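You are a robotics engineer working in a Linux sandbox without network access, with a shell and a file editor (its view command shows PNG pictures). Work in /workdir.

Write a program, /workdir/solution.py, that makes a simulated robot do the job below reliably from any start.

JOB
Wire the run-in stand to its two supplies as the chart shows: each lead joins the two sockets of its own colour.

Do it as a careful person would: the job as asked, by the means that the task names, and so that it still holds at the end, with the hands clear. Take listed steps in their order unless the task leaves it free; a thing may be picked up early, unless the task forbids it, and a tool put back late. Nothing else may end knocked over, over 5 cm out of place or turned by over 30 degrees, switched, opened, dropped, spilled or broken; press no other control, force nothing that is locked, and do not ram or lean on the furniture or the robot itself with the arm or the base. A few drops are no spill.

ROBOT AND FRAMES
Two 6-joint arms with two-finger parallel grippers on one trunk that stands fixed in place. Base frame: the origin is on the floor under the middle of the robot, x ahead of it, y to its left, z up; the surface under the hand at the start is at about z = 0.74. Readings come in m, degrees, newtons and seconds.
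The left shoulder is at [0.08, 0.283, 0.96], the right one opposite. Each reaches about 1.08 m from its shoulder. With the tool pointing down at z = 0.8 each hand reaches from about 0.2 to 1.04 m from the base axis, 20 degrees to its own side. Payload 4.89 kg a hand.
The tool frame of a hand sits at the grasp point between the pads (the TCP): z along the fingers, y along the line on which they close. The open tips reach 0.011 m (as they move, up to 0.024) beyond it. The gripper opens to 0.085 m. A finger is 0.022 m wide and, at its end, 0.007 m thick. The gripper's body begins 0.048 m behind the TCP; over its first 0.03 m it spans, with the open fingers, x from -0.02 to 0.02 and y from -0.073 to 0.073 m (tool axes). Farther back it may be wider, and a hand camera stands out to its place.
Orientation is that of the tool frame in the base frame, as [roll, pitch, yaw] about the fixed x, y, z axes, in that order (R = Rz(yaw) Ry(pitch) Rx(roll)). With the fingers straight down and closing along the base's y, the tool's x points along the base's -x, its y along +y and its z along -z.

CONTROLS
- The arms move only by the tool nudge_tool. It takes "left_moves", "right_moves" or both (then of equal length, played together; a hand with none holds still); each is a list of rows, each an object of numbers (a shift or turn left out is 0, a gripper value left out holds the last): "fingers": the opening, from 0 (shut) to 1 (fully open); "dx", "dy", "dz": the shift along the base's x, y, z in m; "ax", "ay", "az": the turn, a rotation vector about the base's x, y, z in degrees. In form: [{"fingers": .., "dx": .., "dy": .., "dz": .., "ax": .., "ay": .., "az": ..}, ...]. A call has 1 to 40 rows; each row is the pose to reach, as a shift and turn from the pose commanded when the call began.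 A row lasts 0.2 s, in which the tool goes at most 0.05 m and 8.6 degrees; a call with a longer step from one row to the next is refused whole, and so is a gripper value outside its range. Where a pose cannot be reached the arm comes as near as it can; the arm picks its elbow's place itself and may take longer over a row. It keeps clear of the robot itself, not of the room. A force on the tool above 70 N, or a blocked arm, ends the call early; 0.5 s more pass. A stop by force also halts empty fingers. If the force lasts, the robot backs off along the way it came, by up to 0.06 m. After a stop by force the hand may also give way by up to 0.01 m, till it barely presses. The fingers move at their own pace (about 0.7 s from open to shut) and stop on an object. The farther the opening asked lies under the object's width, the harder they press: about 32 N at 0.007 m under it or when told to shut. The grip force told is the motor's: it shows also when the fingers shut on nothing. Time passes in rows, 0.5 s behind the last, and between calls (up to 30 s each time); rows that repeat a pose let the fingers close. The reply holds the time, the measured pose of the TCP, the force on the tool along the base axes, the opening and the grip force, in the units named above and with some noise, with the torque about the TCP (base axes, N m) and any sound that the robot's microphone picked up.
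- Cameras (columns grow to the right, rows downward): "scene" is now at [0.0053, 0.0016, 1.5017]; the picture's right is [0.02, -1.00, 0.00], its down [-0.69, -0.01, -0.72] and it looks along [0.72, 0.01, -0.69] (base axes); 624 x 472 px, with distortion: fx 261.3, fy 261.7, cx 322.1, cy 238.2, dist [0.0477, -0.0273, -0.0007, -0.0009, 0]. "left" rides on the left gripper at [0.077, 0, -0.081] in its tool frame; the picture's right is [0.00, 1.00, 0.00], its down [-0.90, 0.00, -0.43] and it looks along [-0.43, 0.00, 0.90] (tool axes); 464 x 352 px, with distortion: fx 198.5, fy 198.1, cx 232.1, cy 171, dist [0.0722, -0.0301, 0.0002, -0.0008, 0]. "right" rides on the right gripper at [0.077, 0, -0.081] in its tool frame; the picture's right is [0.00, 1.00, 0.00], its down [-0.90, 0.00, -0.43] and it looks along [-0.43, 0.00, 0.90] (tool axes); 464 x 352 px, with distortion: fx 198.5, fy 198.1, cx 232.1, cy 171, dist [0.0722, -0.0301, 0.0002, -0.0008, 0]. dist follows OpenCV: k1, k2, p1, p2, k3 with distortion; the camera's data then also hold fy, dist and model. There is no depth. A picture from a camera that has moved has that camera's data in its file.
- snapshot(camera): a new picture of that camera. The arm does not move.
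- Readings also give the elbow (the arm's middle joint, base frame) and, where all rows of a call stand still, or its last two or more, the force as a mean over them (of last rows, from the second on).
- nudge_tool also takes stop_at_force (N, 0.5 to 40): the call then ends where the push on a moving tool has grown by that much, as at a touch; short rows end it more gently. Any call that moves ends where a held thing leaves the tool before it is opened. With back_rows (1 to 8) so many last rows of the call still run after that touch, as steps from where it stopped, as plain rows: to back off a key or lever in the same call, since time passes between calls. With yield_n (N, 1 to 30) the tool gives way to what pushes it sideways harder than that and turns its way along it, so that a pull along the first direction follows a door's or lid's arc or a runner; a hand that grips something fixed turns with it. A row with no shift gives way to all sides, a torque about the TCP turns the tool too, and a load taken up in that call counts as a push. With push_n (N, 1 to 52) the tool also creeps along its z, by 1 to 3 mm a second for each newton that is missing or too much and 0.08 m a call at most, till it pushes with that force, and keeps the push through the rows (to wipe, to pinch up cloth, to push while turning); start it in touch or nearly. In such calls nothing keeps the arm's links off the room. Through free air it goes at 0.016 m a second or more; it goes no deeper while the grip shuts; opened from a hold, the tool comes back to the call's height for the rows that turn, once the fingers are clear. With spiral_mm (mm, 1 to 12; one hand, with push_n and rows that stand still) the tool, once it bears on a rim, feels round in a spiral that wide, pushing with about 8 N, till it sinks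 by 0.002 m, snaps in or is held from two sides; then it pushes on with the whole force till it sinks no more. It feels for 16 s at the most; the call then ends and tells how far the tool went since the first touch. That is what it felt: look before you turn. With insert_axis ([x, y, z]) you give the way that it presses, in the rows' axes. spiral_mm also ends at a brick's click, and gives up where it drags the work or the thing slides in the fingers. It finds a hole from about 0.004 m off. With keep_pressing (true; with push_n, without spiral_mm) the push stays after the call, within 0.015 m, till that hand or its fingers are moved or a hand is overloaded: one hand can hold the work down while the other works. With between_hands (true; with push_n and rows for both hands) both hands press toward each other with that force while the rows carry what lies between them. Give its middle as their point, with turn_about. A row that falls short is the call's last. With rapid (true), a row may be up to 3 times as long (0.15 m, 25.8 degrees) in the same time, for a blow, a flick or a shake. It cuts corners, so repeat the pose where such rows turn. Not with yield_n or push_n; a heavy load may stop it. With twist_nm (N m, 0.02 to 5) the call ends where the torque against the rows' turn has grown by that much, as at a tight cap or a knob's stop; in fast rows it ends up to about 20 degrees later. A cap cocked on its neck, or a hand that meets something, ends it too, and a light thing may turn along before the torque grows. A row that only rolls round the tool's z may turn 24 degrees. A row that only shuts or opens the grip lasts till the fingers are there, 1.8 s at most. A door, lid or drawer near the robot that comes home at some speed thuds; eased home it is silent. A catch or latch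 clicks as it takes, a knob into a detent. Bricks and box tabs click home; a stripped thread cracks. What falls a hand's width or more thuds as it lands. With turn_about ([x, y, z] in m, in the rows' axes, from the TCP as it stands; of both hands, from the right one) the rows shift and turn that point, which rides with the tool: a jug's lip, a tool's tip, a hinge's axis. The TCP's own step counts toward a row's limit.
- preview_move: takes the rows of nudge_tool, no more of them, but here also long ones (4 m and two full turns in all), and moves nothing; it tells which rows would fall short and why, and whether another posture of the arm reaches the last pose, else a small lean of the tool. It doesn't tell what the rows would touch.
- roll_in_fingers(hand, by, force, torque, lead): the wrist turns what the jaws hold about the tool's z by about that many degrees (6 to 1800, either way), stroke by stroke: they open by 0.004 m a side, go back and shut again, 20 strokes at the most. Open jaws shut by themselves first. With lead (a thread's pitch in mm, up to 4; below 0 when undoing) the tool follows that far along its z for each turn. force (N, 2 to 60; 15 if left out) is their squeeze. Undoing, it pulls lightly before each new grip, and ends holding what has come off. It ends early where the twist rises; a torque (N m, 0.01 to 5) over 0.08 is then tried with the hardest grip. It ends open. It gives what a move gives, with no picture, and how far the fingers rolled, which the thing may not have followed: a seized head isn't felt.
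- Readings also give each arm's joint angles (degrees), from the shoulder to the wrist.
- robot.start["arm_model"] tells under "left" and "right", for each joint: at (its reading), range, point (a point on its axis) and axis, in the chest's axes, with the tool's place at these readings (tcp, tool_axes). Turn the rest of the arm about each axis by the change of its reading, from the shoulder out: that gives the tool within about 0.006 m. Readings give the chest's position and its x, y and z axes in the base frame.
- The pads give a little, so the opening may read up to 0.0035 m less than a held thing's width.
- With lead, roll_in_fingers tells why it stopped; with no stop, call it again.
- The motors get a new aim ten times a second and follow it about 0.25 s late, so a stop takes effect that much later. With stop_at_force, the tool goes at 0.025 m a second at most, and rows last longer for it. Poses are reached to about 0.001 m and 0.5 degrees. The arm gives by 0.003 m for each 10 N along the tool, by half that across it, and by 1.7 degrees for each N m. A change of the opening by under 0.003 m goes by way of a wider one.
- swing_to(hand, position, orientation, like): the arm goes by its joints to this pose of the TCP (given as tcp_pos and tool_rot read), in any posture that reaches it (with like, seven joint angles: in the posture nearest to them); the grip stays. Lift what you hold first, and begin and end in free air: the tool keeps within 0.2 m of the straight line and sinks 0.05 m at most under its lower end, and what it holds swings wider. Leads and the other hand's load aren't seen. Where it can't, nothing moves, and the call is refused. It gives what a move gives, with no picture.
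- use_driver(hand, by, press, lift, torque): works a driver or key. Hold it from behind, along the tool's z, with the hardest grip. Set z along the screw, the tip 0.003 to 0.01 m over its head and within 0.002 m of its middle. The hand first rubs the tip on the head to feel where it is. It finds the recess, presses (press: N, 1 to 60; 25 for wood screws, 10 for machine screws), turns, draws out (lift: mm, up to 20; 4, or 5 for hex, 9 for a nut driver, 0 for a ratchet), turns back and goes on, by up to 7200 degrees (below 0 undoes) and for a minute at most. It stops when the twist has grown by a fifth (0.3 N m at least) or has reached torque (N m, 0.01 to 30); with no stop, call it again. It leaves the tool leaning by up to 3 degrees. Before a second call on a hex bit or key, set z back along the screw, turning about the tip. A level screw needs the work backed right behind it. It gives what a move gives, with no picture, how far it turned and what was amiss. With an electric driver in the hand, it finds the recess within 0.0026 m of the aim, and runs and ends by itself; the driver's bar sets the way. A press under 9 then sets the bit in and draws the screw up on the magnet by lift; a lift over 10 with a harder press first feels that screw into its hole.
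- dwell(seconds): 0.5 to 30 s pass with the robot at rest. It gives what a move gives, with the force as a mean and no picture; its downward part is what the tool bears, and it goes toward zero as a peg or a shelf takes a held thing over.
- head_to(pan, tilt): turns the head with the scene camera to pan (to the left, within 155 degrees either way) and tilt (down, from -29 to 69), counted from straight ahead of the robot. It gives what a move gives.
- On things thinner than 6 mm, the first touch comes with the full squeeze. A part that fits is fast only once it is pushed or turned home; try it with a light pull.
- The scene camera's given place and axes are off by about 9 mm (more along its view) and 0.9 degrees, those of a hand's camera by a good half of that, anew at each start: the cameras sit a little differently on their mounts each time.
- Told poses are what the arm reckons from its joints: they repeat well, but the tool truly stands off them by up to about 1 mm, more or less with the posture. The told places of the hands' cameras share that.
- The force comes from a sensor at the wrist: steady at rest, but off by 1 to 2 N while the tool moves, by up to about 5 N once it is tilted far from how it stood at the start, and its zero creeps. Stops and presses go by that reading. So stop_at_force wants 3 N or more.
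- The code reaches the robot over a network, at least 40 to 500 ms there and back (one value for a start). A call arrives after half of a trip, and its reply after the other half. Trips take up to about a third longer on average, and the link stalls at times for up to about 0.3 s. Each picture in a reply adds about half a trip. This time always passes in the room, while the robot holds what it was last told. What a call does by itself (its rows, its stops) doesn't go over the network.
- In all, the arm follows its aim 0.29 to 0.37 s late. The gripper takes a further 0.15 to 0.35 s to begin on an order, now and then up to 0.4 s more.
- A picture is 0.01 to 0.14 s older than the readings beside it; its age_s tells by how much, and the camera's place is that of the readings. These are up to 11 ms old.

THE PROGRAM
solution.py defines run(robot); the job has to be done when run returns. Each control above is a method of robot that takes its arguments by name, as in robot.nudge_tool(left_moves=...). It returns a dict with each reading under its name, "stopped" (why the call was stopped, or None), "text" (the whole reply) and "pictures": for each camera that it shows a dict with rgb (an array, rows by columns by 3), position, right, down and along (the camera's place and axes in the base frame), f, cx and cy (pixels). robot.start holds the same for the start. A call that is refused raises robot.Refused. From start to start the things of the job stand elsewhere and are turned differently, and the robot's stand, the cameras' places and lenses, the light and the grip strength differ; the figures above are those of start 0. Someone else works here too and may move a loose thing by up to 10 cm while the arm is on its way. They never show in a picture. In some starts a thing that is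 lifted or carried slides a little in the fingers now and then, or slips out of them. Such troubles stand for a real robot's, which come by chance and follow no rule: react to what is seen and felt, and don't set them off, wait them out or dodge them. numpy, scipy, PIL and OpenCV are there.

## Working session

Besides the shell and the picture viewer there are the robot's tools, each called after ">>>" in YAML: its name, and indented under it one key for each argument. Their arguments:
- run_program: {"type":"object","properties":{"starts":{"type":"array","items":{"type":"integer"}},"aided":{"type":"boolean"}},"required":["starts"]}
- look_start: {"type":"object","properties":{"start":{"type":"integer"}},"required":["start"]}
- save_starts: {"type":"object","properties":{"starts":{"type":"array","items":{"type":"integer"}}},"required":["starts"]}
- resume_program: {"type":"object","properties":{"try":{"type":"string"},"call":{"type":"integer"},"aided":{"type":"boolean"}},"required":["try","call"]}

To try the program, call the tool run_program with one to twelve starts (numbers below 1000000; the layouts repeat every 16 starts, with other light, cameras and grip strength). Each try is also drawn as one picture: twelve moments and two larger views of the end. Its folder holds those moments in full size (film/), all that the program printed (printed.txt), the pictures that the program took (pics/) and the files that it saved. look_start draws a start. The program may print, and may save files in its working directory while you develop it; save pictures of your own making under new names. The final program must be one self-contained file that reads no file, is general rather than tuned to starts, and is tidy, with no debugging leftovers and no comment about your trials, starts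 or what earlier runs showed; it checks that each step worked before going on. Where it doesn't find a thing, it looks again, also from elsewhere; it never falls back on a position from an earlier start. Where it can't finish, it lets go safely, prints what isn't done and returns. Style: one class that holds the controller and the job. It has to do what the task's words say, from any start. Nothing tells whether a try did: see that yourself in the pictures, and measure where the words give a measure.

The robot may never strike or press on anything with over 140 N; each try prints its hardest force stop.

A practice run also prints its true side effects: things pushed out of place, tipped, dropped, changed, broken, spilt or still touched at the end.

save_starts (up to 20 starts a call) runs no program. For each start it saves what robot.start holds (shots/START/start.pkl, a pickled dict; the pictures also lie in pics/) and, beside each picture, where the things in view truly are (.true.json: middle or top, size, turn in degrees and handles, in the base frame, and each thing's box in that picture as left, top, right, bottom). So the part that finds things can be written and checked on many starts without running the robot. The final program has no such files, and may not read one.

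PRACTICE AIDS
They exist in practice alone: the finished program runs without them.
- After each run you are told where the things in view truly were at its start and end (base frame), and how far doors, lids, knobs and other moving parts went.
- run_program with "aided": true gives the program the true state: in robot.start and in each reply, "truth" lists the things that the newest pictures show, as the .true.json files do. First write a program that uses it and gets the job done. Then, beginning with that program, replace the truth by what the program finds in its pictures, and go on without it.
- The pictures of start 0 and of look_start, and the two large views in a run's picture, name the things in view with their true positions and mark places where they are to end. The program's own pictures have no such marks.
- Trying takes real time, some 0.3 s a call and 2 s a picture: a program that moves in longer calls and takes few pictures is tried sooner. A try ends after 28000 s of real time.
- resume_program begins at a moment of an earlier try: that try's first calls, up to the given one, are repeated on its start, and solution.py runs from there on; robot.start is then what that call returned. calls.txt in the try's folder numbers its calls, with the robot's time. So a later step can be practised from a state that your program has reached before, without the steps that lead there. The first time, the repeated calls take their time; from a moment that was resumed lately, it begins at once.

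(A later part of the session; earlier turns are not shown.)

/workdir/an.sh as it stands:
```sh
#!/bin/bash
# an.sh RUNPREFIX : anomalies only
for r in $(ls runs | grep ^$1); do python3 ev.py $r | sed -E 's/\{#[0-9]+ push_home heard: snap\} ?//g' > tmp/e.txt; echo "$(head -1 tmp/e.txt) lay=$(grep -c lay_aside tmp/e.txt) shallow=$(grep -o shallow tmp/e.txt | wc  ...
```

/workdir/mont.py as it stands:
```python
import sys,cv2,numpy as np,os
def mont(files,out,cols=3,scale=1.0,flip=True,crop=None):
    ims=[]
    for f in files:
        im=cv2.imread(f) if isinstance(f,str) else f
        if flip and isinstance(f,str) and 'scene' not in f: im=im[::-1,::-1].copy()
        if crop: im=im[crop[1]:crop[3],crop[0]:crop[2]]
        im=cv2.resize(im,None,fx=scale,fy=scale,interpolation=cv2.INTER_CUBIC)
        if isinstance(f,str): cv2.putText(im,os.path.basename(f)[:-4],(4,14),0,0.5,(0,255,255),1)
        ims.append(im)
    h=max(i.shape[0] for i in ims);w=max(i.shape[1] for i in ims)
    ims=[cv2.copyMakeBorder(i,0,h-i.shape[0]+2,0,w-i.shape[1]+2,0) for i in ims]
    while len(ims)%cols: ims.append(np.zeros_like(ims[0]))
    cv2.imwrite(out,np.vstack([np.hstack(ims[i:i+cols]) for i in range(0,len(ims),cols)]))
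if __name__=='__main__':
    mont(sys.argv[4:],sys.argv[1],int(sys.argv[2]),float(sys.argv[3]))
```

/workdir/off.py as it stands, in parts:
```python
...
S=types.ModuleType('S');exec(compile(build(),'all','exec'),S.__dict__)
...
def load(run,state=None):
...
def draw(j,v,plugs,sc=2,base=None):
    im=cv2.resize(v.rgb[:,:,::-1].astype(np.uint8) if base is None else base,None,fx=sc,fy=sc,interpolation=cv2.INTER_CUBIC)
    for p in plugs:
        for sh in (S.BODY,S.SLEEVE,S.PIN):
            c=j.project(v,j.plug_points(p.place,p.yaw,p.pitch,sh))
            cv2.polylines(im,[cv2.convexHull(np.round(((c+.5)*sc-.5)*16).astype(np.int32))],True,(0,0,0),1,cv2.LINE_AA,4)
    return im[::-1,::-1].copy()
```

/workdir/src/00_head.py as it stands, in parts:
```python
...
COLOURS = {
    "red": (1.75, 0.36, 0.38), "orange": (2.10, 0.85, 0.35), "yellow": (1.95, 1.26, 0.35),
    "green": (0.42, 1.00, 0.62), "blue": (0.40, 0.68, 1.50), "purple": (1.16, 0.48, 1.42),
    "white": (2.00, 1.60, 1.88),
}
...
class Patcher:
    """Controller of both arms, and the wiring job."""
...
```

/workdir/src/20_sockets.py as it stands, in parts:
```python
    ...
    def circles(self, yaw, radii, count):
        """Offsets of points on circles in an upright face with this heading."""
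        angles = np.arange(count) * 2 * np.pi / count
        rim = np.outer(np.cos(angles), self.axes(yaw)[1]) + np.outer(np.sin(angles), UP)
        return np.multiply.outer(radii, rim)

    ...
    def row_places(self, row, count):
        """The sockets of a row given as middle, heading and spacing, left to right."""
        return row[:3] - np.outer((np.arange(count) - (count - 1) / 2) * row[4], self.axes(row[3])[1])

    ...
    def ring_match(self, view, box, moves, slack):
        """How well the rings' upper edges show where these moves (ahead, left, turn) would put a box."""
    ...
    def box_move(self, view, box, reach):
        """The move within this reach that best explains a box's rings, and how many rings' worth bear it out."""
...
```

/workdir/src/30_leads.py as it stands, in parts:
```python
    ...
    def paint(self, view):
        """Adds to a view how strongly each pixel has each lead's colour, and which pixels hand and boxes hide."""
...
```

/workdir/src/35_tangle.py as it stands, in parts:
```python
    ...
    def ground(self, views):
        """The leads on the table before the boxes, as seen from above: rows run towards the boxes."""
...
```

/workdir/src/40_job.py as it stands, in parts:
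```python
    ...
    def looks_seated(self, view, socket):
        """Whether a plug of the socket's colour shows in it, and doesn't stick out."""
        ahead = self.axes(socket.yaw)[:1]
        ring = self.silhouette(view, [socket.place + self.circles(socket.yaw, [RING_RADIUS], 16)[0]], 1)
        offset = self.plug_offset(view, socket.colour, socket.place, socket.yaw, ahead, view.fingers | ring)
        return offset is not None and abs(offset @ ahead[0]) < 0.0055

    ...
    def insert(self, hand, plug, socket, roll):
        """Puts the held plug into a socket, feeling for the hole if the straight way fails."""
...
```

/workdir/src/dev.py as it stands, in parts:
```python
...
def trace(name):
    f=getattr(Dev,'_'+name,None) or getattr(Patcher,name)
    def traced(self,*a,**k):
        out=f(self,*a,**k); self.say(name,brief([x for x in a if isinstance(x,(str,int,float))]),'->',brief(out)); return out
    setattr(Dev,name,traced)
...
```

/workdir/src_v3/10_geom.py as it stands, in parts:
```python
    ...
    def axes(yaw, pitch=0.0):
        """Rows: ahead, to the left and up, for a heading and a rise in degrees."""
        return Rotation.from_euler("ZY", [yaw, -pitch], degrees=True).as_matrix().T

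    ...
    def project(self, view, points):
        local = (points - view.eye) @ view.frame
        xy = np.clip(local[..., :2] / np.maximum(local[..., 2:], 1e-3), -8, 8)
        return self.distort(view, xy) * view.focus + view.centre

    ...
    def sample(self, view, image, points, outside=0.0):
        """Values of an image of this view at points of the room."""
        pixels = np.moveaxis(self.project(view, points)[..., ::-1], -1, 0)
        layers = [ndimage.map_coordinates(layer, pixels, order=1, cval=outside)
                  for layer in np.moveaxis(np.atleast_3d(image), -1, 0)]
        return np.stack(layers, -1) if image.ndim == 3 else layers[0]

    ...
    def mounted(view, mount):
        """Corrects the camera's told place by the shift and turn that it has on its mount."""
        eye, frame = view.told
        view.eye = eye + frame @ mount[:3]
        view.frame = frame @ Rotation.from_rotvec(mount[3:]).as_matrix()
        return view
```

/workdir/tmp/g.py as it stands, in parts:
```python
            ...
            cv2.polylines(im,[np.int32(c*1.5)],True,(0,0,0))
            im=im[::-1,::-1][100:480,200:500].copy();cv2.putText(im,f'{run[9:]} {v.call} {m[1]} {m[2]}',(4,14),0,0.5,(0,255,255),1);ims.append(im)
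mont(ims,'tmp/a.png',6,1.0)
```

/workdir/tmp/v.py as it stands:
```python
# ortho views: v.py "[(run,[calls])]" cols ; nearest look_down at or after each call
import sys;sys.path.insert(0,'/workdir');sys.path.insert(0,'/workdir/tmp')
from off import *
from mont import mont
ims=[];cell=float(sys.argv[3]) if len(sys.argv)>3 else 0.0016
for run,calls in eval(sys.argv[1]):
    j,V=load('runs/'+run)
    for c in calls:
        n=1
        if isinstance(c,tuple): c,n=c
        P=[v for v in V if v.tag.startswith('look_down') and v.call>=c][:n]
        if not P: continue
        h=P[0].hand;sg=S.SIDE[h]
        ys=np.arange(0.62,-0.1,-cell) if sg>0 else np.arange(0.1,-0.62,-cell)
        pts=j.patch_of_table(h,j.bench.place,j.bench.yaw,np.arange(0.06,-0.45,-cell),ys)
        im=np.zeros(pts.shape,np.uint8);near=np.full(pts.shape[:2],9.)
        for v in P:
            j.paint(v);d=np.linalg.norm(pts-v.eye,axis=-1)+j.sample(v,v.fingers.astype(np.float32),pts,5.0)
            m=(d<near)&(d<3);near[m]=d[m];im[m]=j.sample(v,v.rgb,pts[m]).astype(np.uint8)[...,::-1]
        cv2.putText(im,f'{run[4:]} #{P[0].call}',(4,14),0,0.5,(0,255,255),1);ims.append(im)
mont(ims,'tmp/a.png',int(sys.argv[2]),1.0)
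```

```bash
cd /workdir && sed -i 's/(S.BODY,S.SLEEVE,S.PIN)/(S.BODY,S.SLEEVE)/' off.py && cat > tmp/mkinsp.py <<'EOF'
# collects the face views of all runs with the boxes as surveyed
import sys,os,re;sys.path.insert(0,'/workdir')
from off import *
os.makedirs('tmp/insp',exist_ok=True)
for run in sorted(r for r in os.listdir('runs') if r[:3] in sys.argv[1:]):
    if os.path.exists(f'tmp/insp/{run}.pkl'): continue
    st=pickle.load(open(f'runs/{run}/state.pkl','rb'))
    rows={}
    for l in open(f'runs/{run}/trace.txt'):
        if l.startswith('adjust'):
            x=[float(t) for t in re.findall(r'-?\d+\.\d*(?:e-?\d+)?',l.split(']] [[')[0] if 0 else l)][:16]
            rows[l.split()[1]]=np.array(x[6:16]).reshape(2,5)
    V=[]
    with open(f'runs/{run}/log.pkl','rb') as f:
        while len(V)<24:
            try: d=pickle.load(f)
            except Exception: break
            z=d['tool'][1][:,2]
            if d['tag'].startswith('look_down') and abs(np.degrees(np.arcsin(z[0]))-15)<2:
                V.append(d)
            if run=='014_start2012' and d['call']>360: break
    pickle.dump((st,rows,V),open(f'tmp/insp/{run}.pkl','wb'))
    print(run,len(V),end='; ')
EOF
python3 tmp/mkinsp.py 012 013 014
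cat > tmp/insp.py <<'EOF'
import sys,os;sys.path.insert(0,'/workdir')
from off import *
def runs(*pre): return sorted(f[:-4] for f in os.listdir('/workdir/tmp/insp') if not pre or any(p in f for p in pre))
def get(run):
    st,rows,V=pickle.load(open(f'/workdir/tmp/insp/{run}.pkl','rb'))
    j=S.Patcher(NS(start={}))
    for k,v in st.items(): setattr(j,k,v)
    def reset():
        for n,r in (('left',rows['left'][0]),('right',rows['right'][0]),('stand',rows['right'][1])):
            j.boxes[n].place=r[:3].copy();j.boxes[n].yaw=r[3]
    reset();j.reset=reset
    out=[]
    for d in V:
        v=NS(**d);v.rgb=v.rgb.astype(np.float32);j.mounted(v,j.mount[v.hand]);out.append(v)
    return j,out
EOF
cat > tmp/t1.py <<'EOF'
import sys;sys.path.insert(0,'/workdir/tmp')
from insp import *
from mont import mont
j,V=get('014_start2012');ims=[]
for v in V[-4:]:
    j.paint(v);sc=2
    im=cv2.resize(v.rgb[:,:,::-1].astype(np.uint8),None,fx=sc,fy=sc,interpolation=cv2.INTER_CUBIC)
    for n in (v.hand,'stand'):
        b=j.boxes[n];m,s=j.box_move(v,b,0.12);print(v.call,n,m,round(s,3),j.ring_match(v,b,np.zeros((1,3)),0.0012))
        for mv,col in ((np.zeros(3),(0,0,0)),(m,(255,255,0))):
            row=np.r_[b.place+mv[:2]@j.axes(b.yaw)[:2],b.yaw+mv[2],b.spacing]
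            for p in j.row_places(row,len(b.colours)):
                c=j.project(v,p+j.circles(row[3],[S.RING_RADIUS],32)[0]);cv2.polylines(im,[np.int32(((c+.5)*sc-.5)*16)],True,col,1,cv2.LINE_AA,4)
    im=im[::-1,::-1][300:700].copy();cv2.putText(im,f'{v.call}',(4,14),0,0.5,(0,255,255),1);ims.append(im)
mont(ims,'tmp/a.png',2,1.0)
EOF
python3 tmp/t1.py
```

```text
012_start18 12; 012_start19 19; 012_start21 14; 012_start23 24; 012_start26 14; 012_start29 19; 012_start30 17; 012_start41 15; 013_start1000 15; 013_start1003 14; 013_start1004 12; 013_start1007 15; 013_start1008 14; 013_start1009 15; 013_start1011 16; 013_start1012 15; 013_start1014 24; 013_start18 14; 013_start23 19; 013_start30 15; 014_start2002 14; 014_start2003 16; 014_start2005 15; 014_start2006 16; 014_start2007 14; 014_start2008 14; 014_start2009 15; 014_start2010 16; 014_start2012 12; 014_start2013 24; 014_start2014 15; 014_start2015 15; 292 left [ 0.001 -0.001  0.7  ] 1.009 [0.7277]
292 stand [0.002 0.    0.   ] 1.456 [0.6948]
315 left [ 0.001 -0.001  0.7  ] 1.014 [0.745]
315 stand [0.002 0.    0.   ] 1.448 [0.6678]
354 left [-0.0172 -0.01   -5.1   ] 0.614 [0.6017]
354 stand [-0.0181  0.0104  3.9   ] 1.227 [0.6265]
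357 right [-0.0169  0.0096  5.1   ] 0.641 [0.5565]
357 stand [-0.0259 -0.012  -2.3   ] 0.967 [1.0119]
```

View /workdir/tmp/a.png

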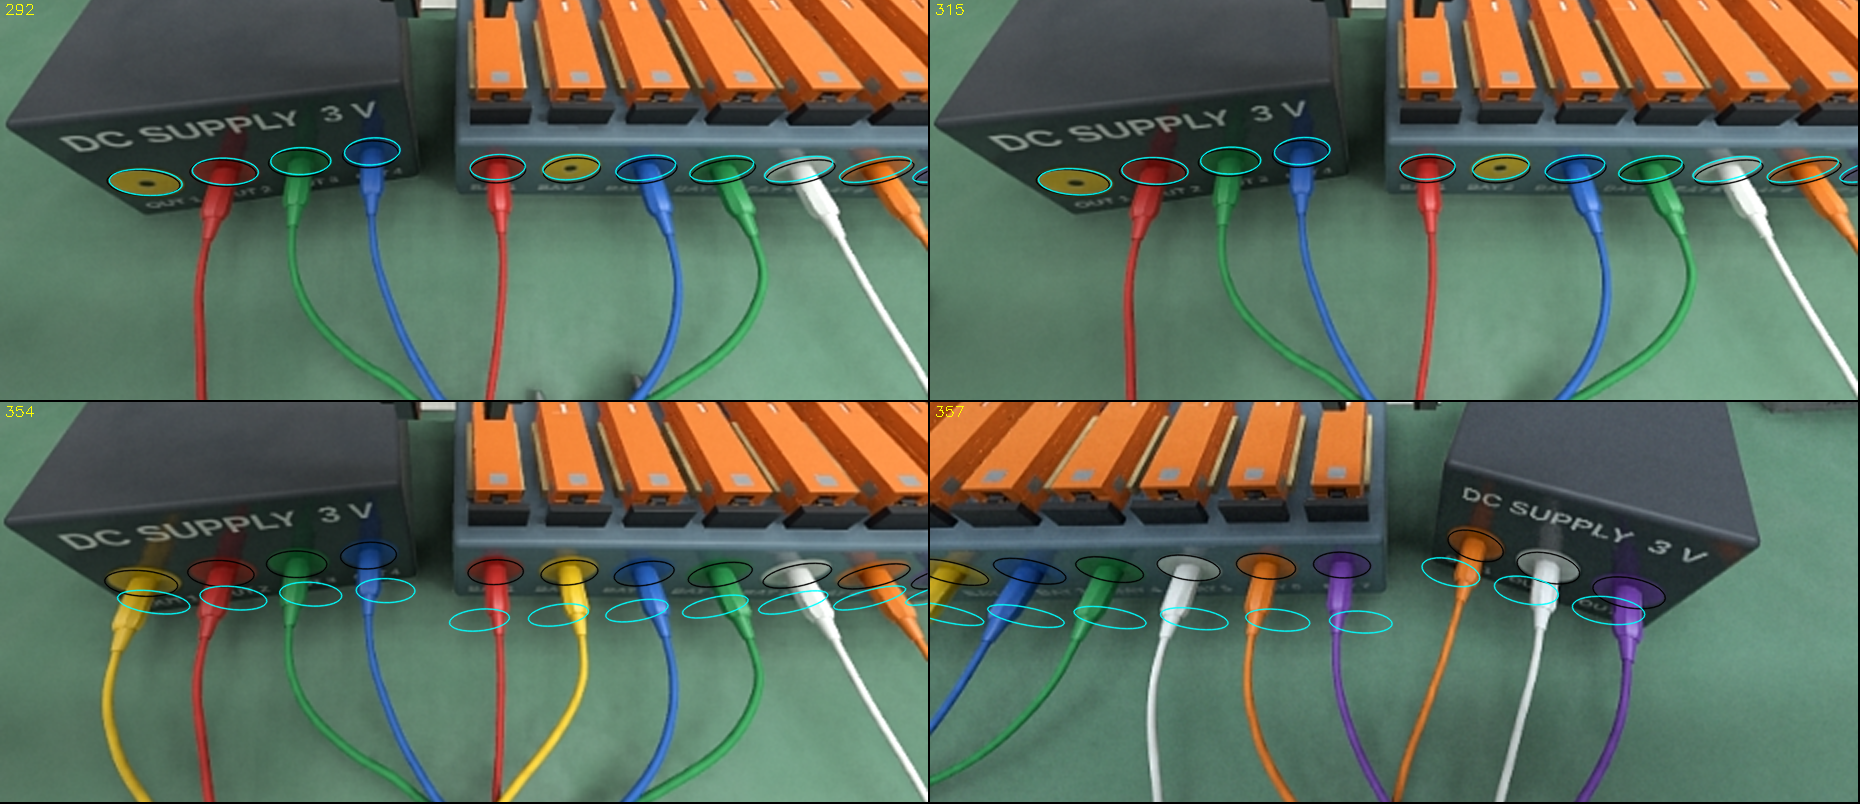

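```bash
cd /workdir && cat > tmp/t2.py <<'EOF'
import sys;sys.path.insert(0,'/workdir/tmp')
from insp import *
UP=S.UP;RR=S.RING_RADIUS
def ring_match(self, view, box, moves, slack):
    angles = np.radians(np.arange(-37.5, 218, 15))
    rim = np.multiply.outer([RR - slack, RR + slack], np.c_[np.cos(angles), np.sin(angles)])
    turns = np.radians(box.yaw + moves[:, 2])
    left = np.c_[-np.sin(turns), np.cos(turns), 0 * turns][:, None, None]
    middles = (box.place + moves[:, :2] @ self.axes(box.yaw)[:2])[:, None, None]
    scores = []
    for k, colour in enumerate(box.colours):
        across = ((len(box.colours) - 1) / 2 - k) * box.spacing
        layers = np.dstack([view.ratio, np.where(view.fingers, np.nan, view.colours[colour])])
        seen = self.sample(view, layers, middles + (across + rim[..., :1]) * left + rim[..., 1:] * UP, np.nan)
        inner, outer = seen[:, 0], seen[:, 1]
        edge = np.linalg.norm((inner - outer)[..., :3], axis=-1) / np.linalg.norm(np.array(S.COLOURS[colour]) - 0.5)
        s=np.nan_to_num(np.clip(edge/CAP,0,1) * np.clip((inner - outer)[..., 3] / D, 0, 1))
        scores.append(s.reshape(len(moves),2,-1).mean(2).min(1))
    return np.mean(scores, 0)
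CAP,D=float(sys.argv[1]),float(sys.argv[2])
S.Patcher.ring_match=ring_match
for run in runs(*sys.argv[3:]):
    j,V=get(run);out=[]
    for v in V[:1]+V[-2:]:
        j.paint(v)
        for n in (v.hand,'stand'):
            b=j.boxes[n];m0,s0=j.box_move(v,b,0.0)
            sh=np.arange(-0.12,0.121,0.004);mv=np.stack(np.meshgrid(sh,sh,np.arange(-3,4)*8),-1).reshape(-1,3)
            sc=j.ring_match(v,b,mv,0.004);far=np.linalg.norm(mv[:,:2],axis=1)>0.012
            k=np.argmax(sc*far);best=mv[k]
            for span,step,turn,slack in ((0.005,0.001,3,0.002),(0.0012,0.0003,0.7,0.0012)):
                s_=np.arange(-span,span+step/2,step);m=best+np.stack(np.meshgrid(s_,s_,np.arange(-3,4)*turn),-1).reshape(-1,3);q=j.ring_match(v,b,m,slack);best=m[q.argmax()]
            fs=q.max() if np.linalg.norm(best[:2])>0.006 else 0
            out.append(f'{n[0]}{s0:.2f}/{fs:.2f}({sc[~far].max():.2f}/{sc[k]:.2f})'+(f'!{np.round(m0*[1e3,1e3,1],1)}' if np.linalg.norm(m0[:2])>0.0025 or abs(m0[2])>2 else ''))
    print(run[9:],*out)
EOF
time python3 tmp/t2.py 0.2 0.25 014_ 2>&1 | cut -c1-220
```

```text
2002 r0.93/0.33(1.00/0.34) s0.61/0.18(0.75/0.26) l0.87/0.29(0.98/0.37) s0.70/0.30(0.75/0.33) r0.91/0.33(1.00/0.34) s0.58/0.19(0.71/0.29)
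2003 r0.88/0.00(1.00/0.33) s0.59/0.17(0.78/0.27) r0.87/0.30(0.97/0.33) s0.53/0.00(0.71/0.31) l0.90/0.23(1.00/0.36) s0.67/0.29(0.72/0.32)
2005 r0.93/0.33(1.00/0.34) s0.67/0.16(0.86/0.26) l0.86/0.21(0.98/0.36) s0.65/0.26(0.70/0.32) r0.89/0.00(0.99/0.35)![ 2.7 -0.3  0.7] s0.64/0.20(0.82/0.31)
2006 r0.91/0.34(1.00/0.34) s0.74/0.20(0.86/0.27) r0.87/0.35(0.96/0.34) s0.70/0.23(0.83/0.28) l0.88/0.22(0.98/0.37) s0.66/0.20(0.68/0.28)
2007 r0.88/0.33(1.00/0.34) s0.59/0.16(0.73/0.24) l0.87/0.23(0.96/0.39) s0.66/0.28(0.70/0.31) r0.83/0.33(0.85/0.33) s0.58/0.00(0.69/0.26)
2008 r0.96/0.35(1.00/0.34) s0.70/0.20(0.78/0.29) l0.81/0.26(0.97/0.38) s0.60/0.22(0.70/0.31) r0.94/0.35(1.00/0.37)![ 3.4 -0.3  0. ] s0.63/0.20(0.73/0.31)
2009 r0.89/0.33(1.00/0.34) s0.63/0.19(0.78/0.27) l0.85/0.24(0.99/0.38) s0.62/0.21(0.70/0.31) r0.86/0.33(0.94/0.33) s0.60/0.19(0.71/0.32)
2010 r0.83/0.32(1.00/0.33) s0.59/0.15(0.76/0.27) l0.75/0.21(0.97/0.33) s0.68/0.21(0.74/0.27) r0.81/0.31(0.95/0.33) s0.56/0.16(0.72/0.29)
2012 r0.96/0.30(1.00/0.37) s0.56/0.15(0.73/0.26) l0.88/0.00(0.98/0.39) s0.76/0.00(0.83/0.32) r0.90/0.00(0.98/0.34) s0.54/0.00(0.70/0.31)
2013 r0.93/0.34(1.00/0.33) s0.60/0.17(0.73/0.26) l0.88/0.26(0.99/0.39) s0.62/0.19(0.70/0.29) l0.89/0.28(1.00/0.40) s0.62/0.19(0.70/0.29)
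2014 r0.91/0.33(1.00/0.34) s0.73/0.21(0.86/0.28) l0.92/0.24(1.00/0.36) s0.67/0.21(0.72/0.28) r0.90/0.33(1.00/0.34) s0.68/0.17(0.83/0.32)
2015 r0.93/0.33(1.00/0.33) s0.56/0.14(0.75/0.26) l0.89/0.00(0.97/0.37) s0.77/0.21(0.81/0.29) r0.90/0.00(0.99/0.34) s0.54/0.14(0.71/0.27)
real	1m12.236s
user	1m9.436s
sys	0m2.965s
```

```bash
cd /workdir && awk '/#386 /,/#393 /' runs/014_start2013/trace.txt | grep -v -E ' pic |look_down|^hindrance' | sed -E 's/ +/ /g' | cut -c1-170; echo ...; awk '/#444 /,/#490 /' runs/014_start2013/trace.txt | grep -v -E ' pic |look_down|^hindrance|box_move' | grep -v -E 'over l.*\[-?1(79|80)\.[0-9], (-7|-8|14|15)' | sed -E 's/ +/ /g' | cut -c1-250; python3 tmp/v.py "[('014_start2013',[(371,4),(396,4),(435,4),(474,4)])]" 2 0.0011
```

```text
 #386 lay_aside l 762.7 [0.5245, 0.0022, 0.7935] [-179.9, 0.2, -100.1] F [0.2 0.2 0. ] gap 0.0028
free_lane [yellow] -> 0.4292
 #387 lay_down l 767.5 [0.564, 0.0021, 1.0558] [-179.9, 0.2, -100.1] F [-0.1 0.6 -0.1] gap 0.0028
 #388 lay_down l 772.6 [0.555, 0.3979, 1.056] [-161.4, 0.3, -91.8] F [0.2 0. 0.6] gap 0.0028
 #389 lay_down l 777.8 [0.8654, 0.4785, 1.0341] [-157.9, 0.1, -89.6] F [0.2 0. 0.2] gap 0.0028
 #390 lay_down l 783.0 [0.5668, 0.4781, 0.8071] [-135.6, 0.0, -90.0] F [1.2 0.1 0.7] gap 0.0028
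 #391 lay_down l 784.4 [0.5528, 0.477, 0.7925] [-135.6, 0.0, -90.0] F [0.9 0.3 0.9] gap 0.0028
 #392 let_go l 786.1 [0.5528, 0.477, 0.7924] [-135.6, 0.0, -90.0] F [0.9 0.3 0.8] gap 0.0209
 #393 let_go l 787.9 [0.5287, 0.4773, 0.8167] [-135.6, 0.0, -90.0] F [1.2 0.3 0.3] gap 0.0209
...
 #445 grip_cable l 884.3 [0.639, -0.1945, 0.7709] [179.9, 0.0, 90.1] F [-0.3 0. 0.3] gap 0.016
 #446 grip_cable l 885.8 [0.6388, -0.1944, 0.7679] [179.9, 0.1, 90.1] F [-0.4 0.3 1.4] gap 0.016 stopped in row 5 (left hand): the force on the tool changed by as much as was asked; the commanded pose now li
 #447 grip_cable l 887.1 [0.6387, -0.1944, 0.768] [179.9, 0.1, 90.1] F [-0.4 0.2 1.2] gap 0.016
 #448 grip_cable l 888.9 [0.6387, -0.1944, 0.768] [179.9, 0.1, 90.1] F [-0.6 0.3 -0.1] gap 0.0
 #449 let_go l 890.7 [0.6387, -0.1944, 0.768] [179.9, 0.1, 90.1] F [-0.3 0.7 0.2] gap 0.0209
 #450 let_go l 892.4 [0.6387, -0.1944, 0.803] [179.9, 0.1, 90.1] F [-0.2 -0.1 -0.2] gap 0.0209
grip_cable [left blue -90] -> False
lay_aside [] -> False
rate [blue] -> <colour=blue plugs=[<colour=blue place=[ 0.5317 -0.03 0.7454] yaw=150.1 pitch=-0.03313 misfit=0.01887 seen=0.9856> <colour=blue place=[ 0.7559 -0.0608 0.7454] yaw=24.21 pitch=0.004147 misfit=0.02115 seen=0.726>] free=0 above=set() loos
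 #461 over l 917.5 [0.6363, -0.1798, 0.8261] [180.0, 0.0, 90.0] F [-0.6 -0.2 0.2] gap 0.016
 #463 grip_cable l 919.6 [0.6335, -0.1808, 0.7713] [180.0, 0.0, 90.0] F [-0.1 0.3 0.6] gap 0.016
 #464 grip_cable l 921.4 [0.6337, -0.1809, 0.7644] [180.0, 0.0, 90.0] F [-0.6 0.1 0.5] gap 0.016 stopped in row 6 (left hand): the force on the tool changed by as much as was asked; the commanded pose now li
 #465 grip_cable l 922.8 [0.6337, -0.1809, 0.7644] [180.0, 0.0, 90.0] F [-0.4 -0.1 0.2] gap 0.016
 #466 grip_cable l 924.5 [0.6337, -0.1808, 0.7644] [180.0, 0.0, 90.0] F [-0.5 0. 0.2] gap 0.0028
grip_cable [left blue -90] -> True
 #467 lay_aside l 927.1 [0.629, -0.2801, 0.794] [180.0, 0.0, 90.0] F [-0.5 0.4 0.1] gap 0.0028
free_lane [blue] -> 0.4292
 #468 lay_down l 929.8 [0.6276, -0.2789, 0.93] [179.8, 0.2, 90.0] F [-0.6 -0.4 -0.6] gap 0.0028 left hand out of reach, approached as far as the arm can: row 10 (row 10: joint 3 at its end (1 is at the shou
 #469 let_go l 931.8 [0.6277, -0.2789, 0.93] [179.8, 0.2, 90.0] F [-0.5 -0.2 0.2] gap 0.0209
 #470 let_go l 933.0 [0.6277, -0.2776, 0.9415] [179.7, 0.8, 90.0] F [-0.4 -0.2 -0.1] gap 0.0209 left hand out of reach, approached as far as the arm can: row 2 (row 2: joint 3 at its end (1 is at the should
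lay_down [left 0.2535 0.1129 44.43] -> False
lay_aside [] -> False
rate [blue] -> <colour=blue plugs=[<colour=blue place=[ 0.6683 -0.1118 0.7454] yaw=99.72 pitch=0.001164 misfit=0.01608 seen=0.9783>] free=0 above=set() loose=set() move=None cost=201>
 #481 over l 956.7 [0.6826, -0.2102, 0.8263] [180.0, 0.1, 99.7] F [-0.3 -0.2 0.5] gap 0.0155
 #483 grip_cable l 958.8 [0.6821, -0.2025, 0.7716] [180.0, 0.0, 100.2] F [-0.7 -0.1 0.8] gap 0.0155
 #484 grip_cable l 960.5 [0.6825, -0.2028, 0.7673] [-179.9, 0.0, 100.2] F [-0.4 0. 2. ] gap 0.0155 stopped in row 5 (left hand): the force on the tool changed by as much as was asked; the commanded pose now li
 #485 grip_cable l 961.9 [0.6825, -0.2028, 0.7677] [-180.0, 0.0, 100.1] F [-0.3 0.6 1.4] gap 0.0155
 #486 grip_cable l 963.8 [0.6824, -0.2029, 0.7677] [-179.9, 0.0, 100.1] F [-0.7 0.3 0.2] gap 0.0028
grip_cable [left blue -80] -> True
 #487 lay_aside l 965.5 [0.689, -0.258, 0.7817] [179.9, 0.1, 100.1] F [-0.3 0.1 -0.1] gap 0.0028 left hand out of reach, approached as far as the arm can: row 5 (row 5: joint 3 at its end (1 is at the should
 #488 let_go l 967.3 [0.689, -0.2579, 0.7816] [179.9, 0.1, 100.1] F [-0.5 0.1 0. ] gap 0.0209
 #489 let_go l 969.2 [0.6881, -0.2565, 0.8169] [179.6, 0.4, 100.1] F [-0.3 -0.1 0. ] gap 0.0209
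lay_aside [] -> False
```

View /workdir/tmp/a.png

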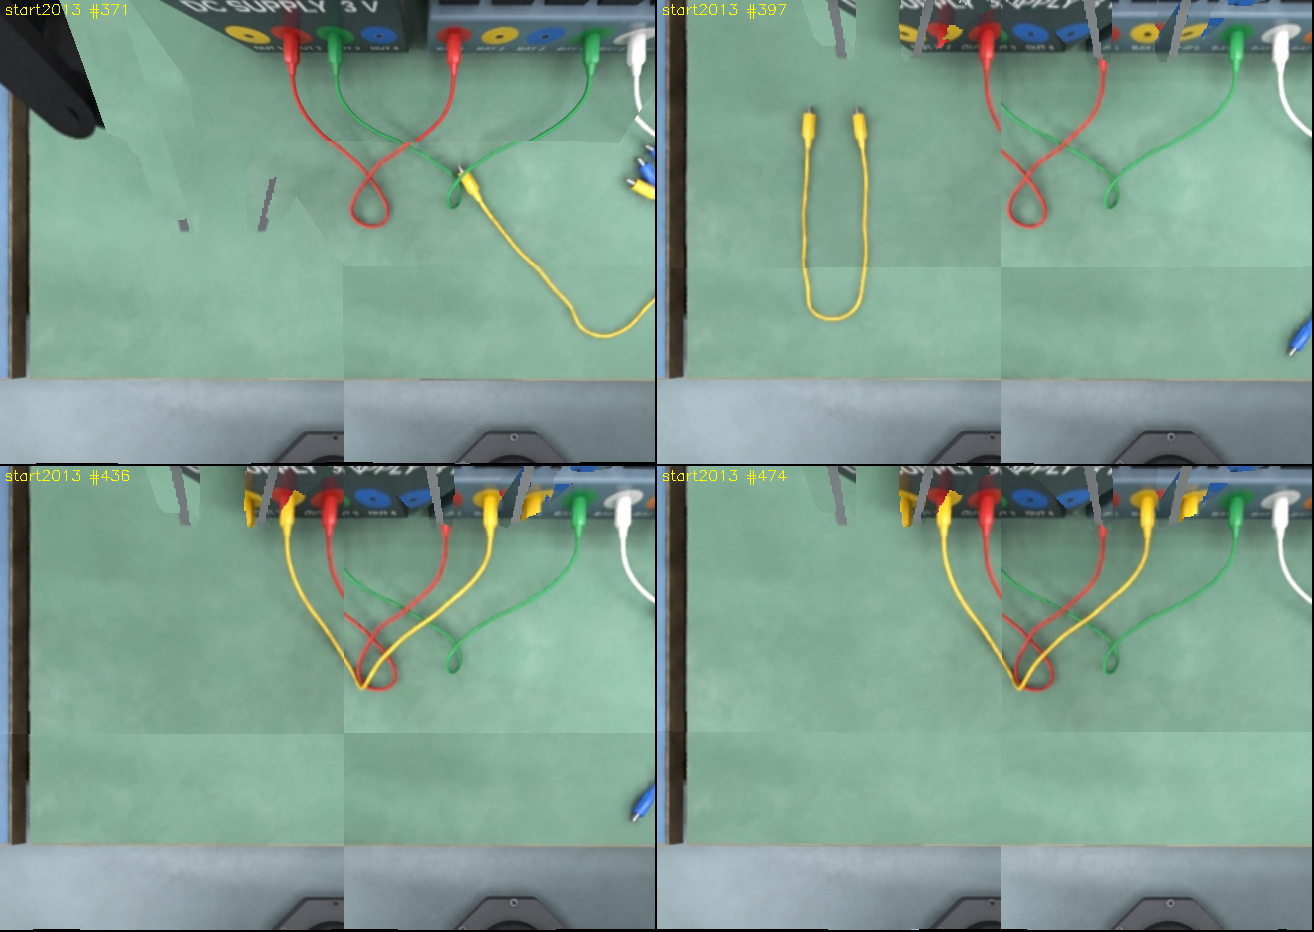

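```bash
cd /workdir && for s in 2002 2003 2005 2006 2007 2008 2009 2010 2014 2015; do ./an.sh 014_start$s 250; done; python3 tmp/ls.py 014 | grep -v start2012 | awk '{print $NF}' | sort | uniq -c
```

```text
== 014_start2002 lay=4 shallow=0
== 014_start2003 lay=5 shallow=2
== 014_start2005 lay=5 shallow=0
  {#14 survey left hand out of reach, approached as far as the arm can: row 6 (row 6} ora2/2* pur2/2* whi2/2<pur pick:ora-32.27 roll15 off[1.0,-0.6,-0.6] plug_in:True#58
  (b) pur2/1 whi2/2<pur GRIP_CABLEFAIL lay_aside:False#85
== 014_start2006 lay=5 shallow=0
  PITCH-0.1758z0.747 pick:whi-11.72 off[-0.1,-0.5,-0.0] plug_in:True#136
== 014_start2007 lay=4 shallow=0
== 014_start2008 lay=4 shallow=0
== 014_start2009 lay=5 shallow=0
  ora2/2<whi (w) (u) whi2/0<ora,pur GRIP_CABLEFAIL lay_aside:False#88
== 014_start2010 lay=4 shallow=0
== 014_start2014 lay=5 shallow=0
  (w) pur2/1<ora whi2/2* PITCH-0.7368z0.7467 pick:whi-0.1132 off[2.2,1.1,0.1] plug_in:True#118
== 014_start2015 lay=5 shallow=0
     49 []
      1 plug']
```

```bash
cd /workdir && cat > tmp/t3.py <<'EOF'
import sys;sys.path.insert(0,'/workdir/tmp')
from insp import *
tot=fp=fn=n1=0
for run in runs('014_','013_start100'):
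    j,V=get(run)
    for v in V[:14:2]:
        j.paint(v)
        for s in v.sockets:
            if s.hand==v.hand:
                ok=j.looks_seated(v,s)
                if s.wired: n1+=1;fn+=not ok
                else: tot+=1;fp+=bool(ok)
                if bool(ok)!=bool(s.wired): print(run[9:],v.call,s.colour,s.box,s.wired,end='; ')
print('\nunwired',tot,'looking seated',fp,'wired',n1,'not looking seated',fn)
for run in ('014_start2002','014_start2008','014_start2015'):
    j,V=load('runs/'+run)
    P=[v for v in V if v.tag.startswith('look_down') and abs(np.degrees(np.arcsin(v.tool[1][0,2]))+8)<2 and v.tool[0][2]>0.93]
    for k in (0,len(P)-4):
        g=j.ground([j.paint(v) for v in P[k:k+4]]);print(run,g.hand,{c:int(m.sum()) for c,m in g.masks.items()})
    del V,P
EOF
python3 tmp/t3.py | cut -c1-1500
```

```text
unwired 492 looking seated 0 wired 382 not looking seated 0
014_start2002 right {'red': 1256, 'orange': 1742, 'yellow': 1578, 'green': 1325, 'blue': 1555, 'purple': 1578, 'white': 1343}
014_start2002 left {'red': 1423, 'orange': 722, 'yellow': 1693, 'green': 1131, 'blue': 1466, 'purple': 1605, 'white': 1243}
014_start2008 right {'red': 1214, 'orange': 1874, 'yellow': 1605, 'green': 100, 'blue': 1660, 'purple': 1605, 'white': 1254}
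014_start2008 left {'red': 1504, 'orange': 1645, 'yellow': 1825, 'green': 1100, 'blue': 1438, 'purple': 1714, 'white': 1250}
014_start2015 right {'red': 968, 'orange': 1730, 'yellow': 1669, 'green': 46, 'blue': 1679, 'purple': 1627, 'white': 1283}
014_start2015 left {'red': 1331, 'orange': 1370, 'yellow': 1663, 'green': 1159, 'blue': 1511, 'purple': 1574, 'white': 1068}
```

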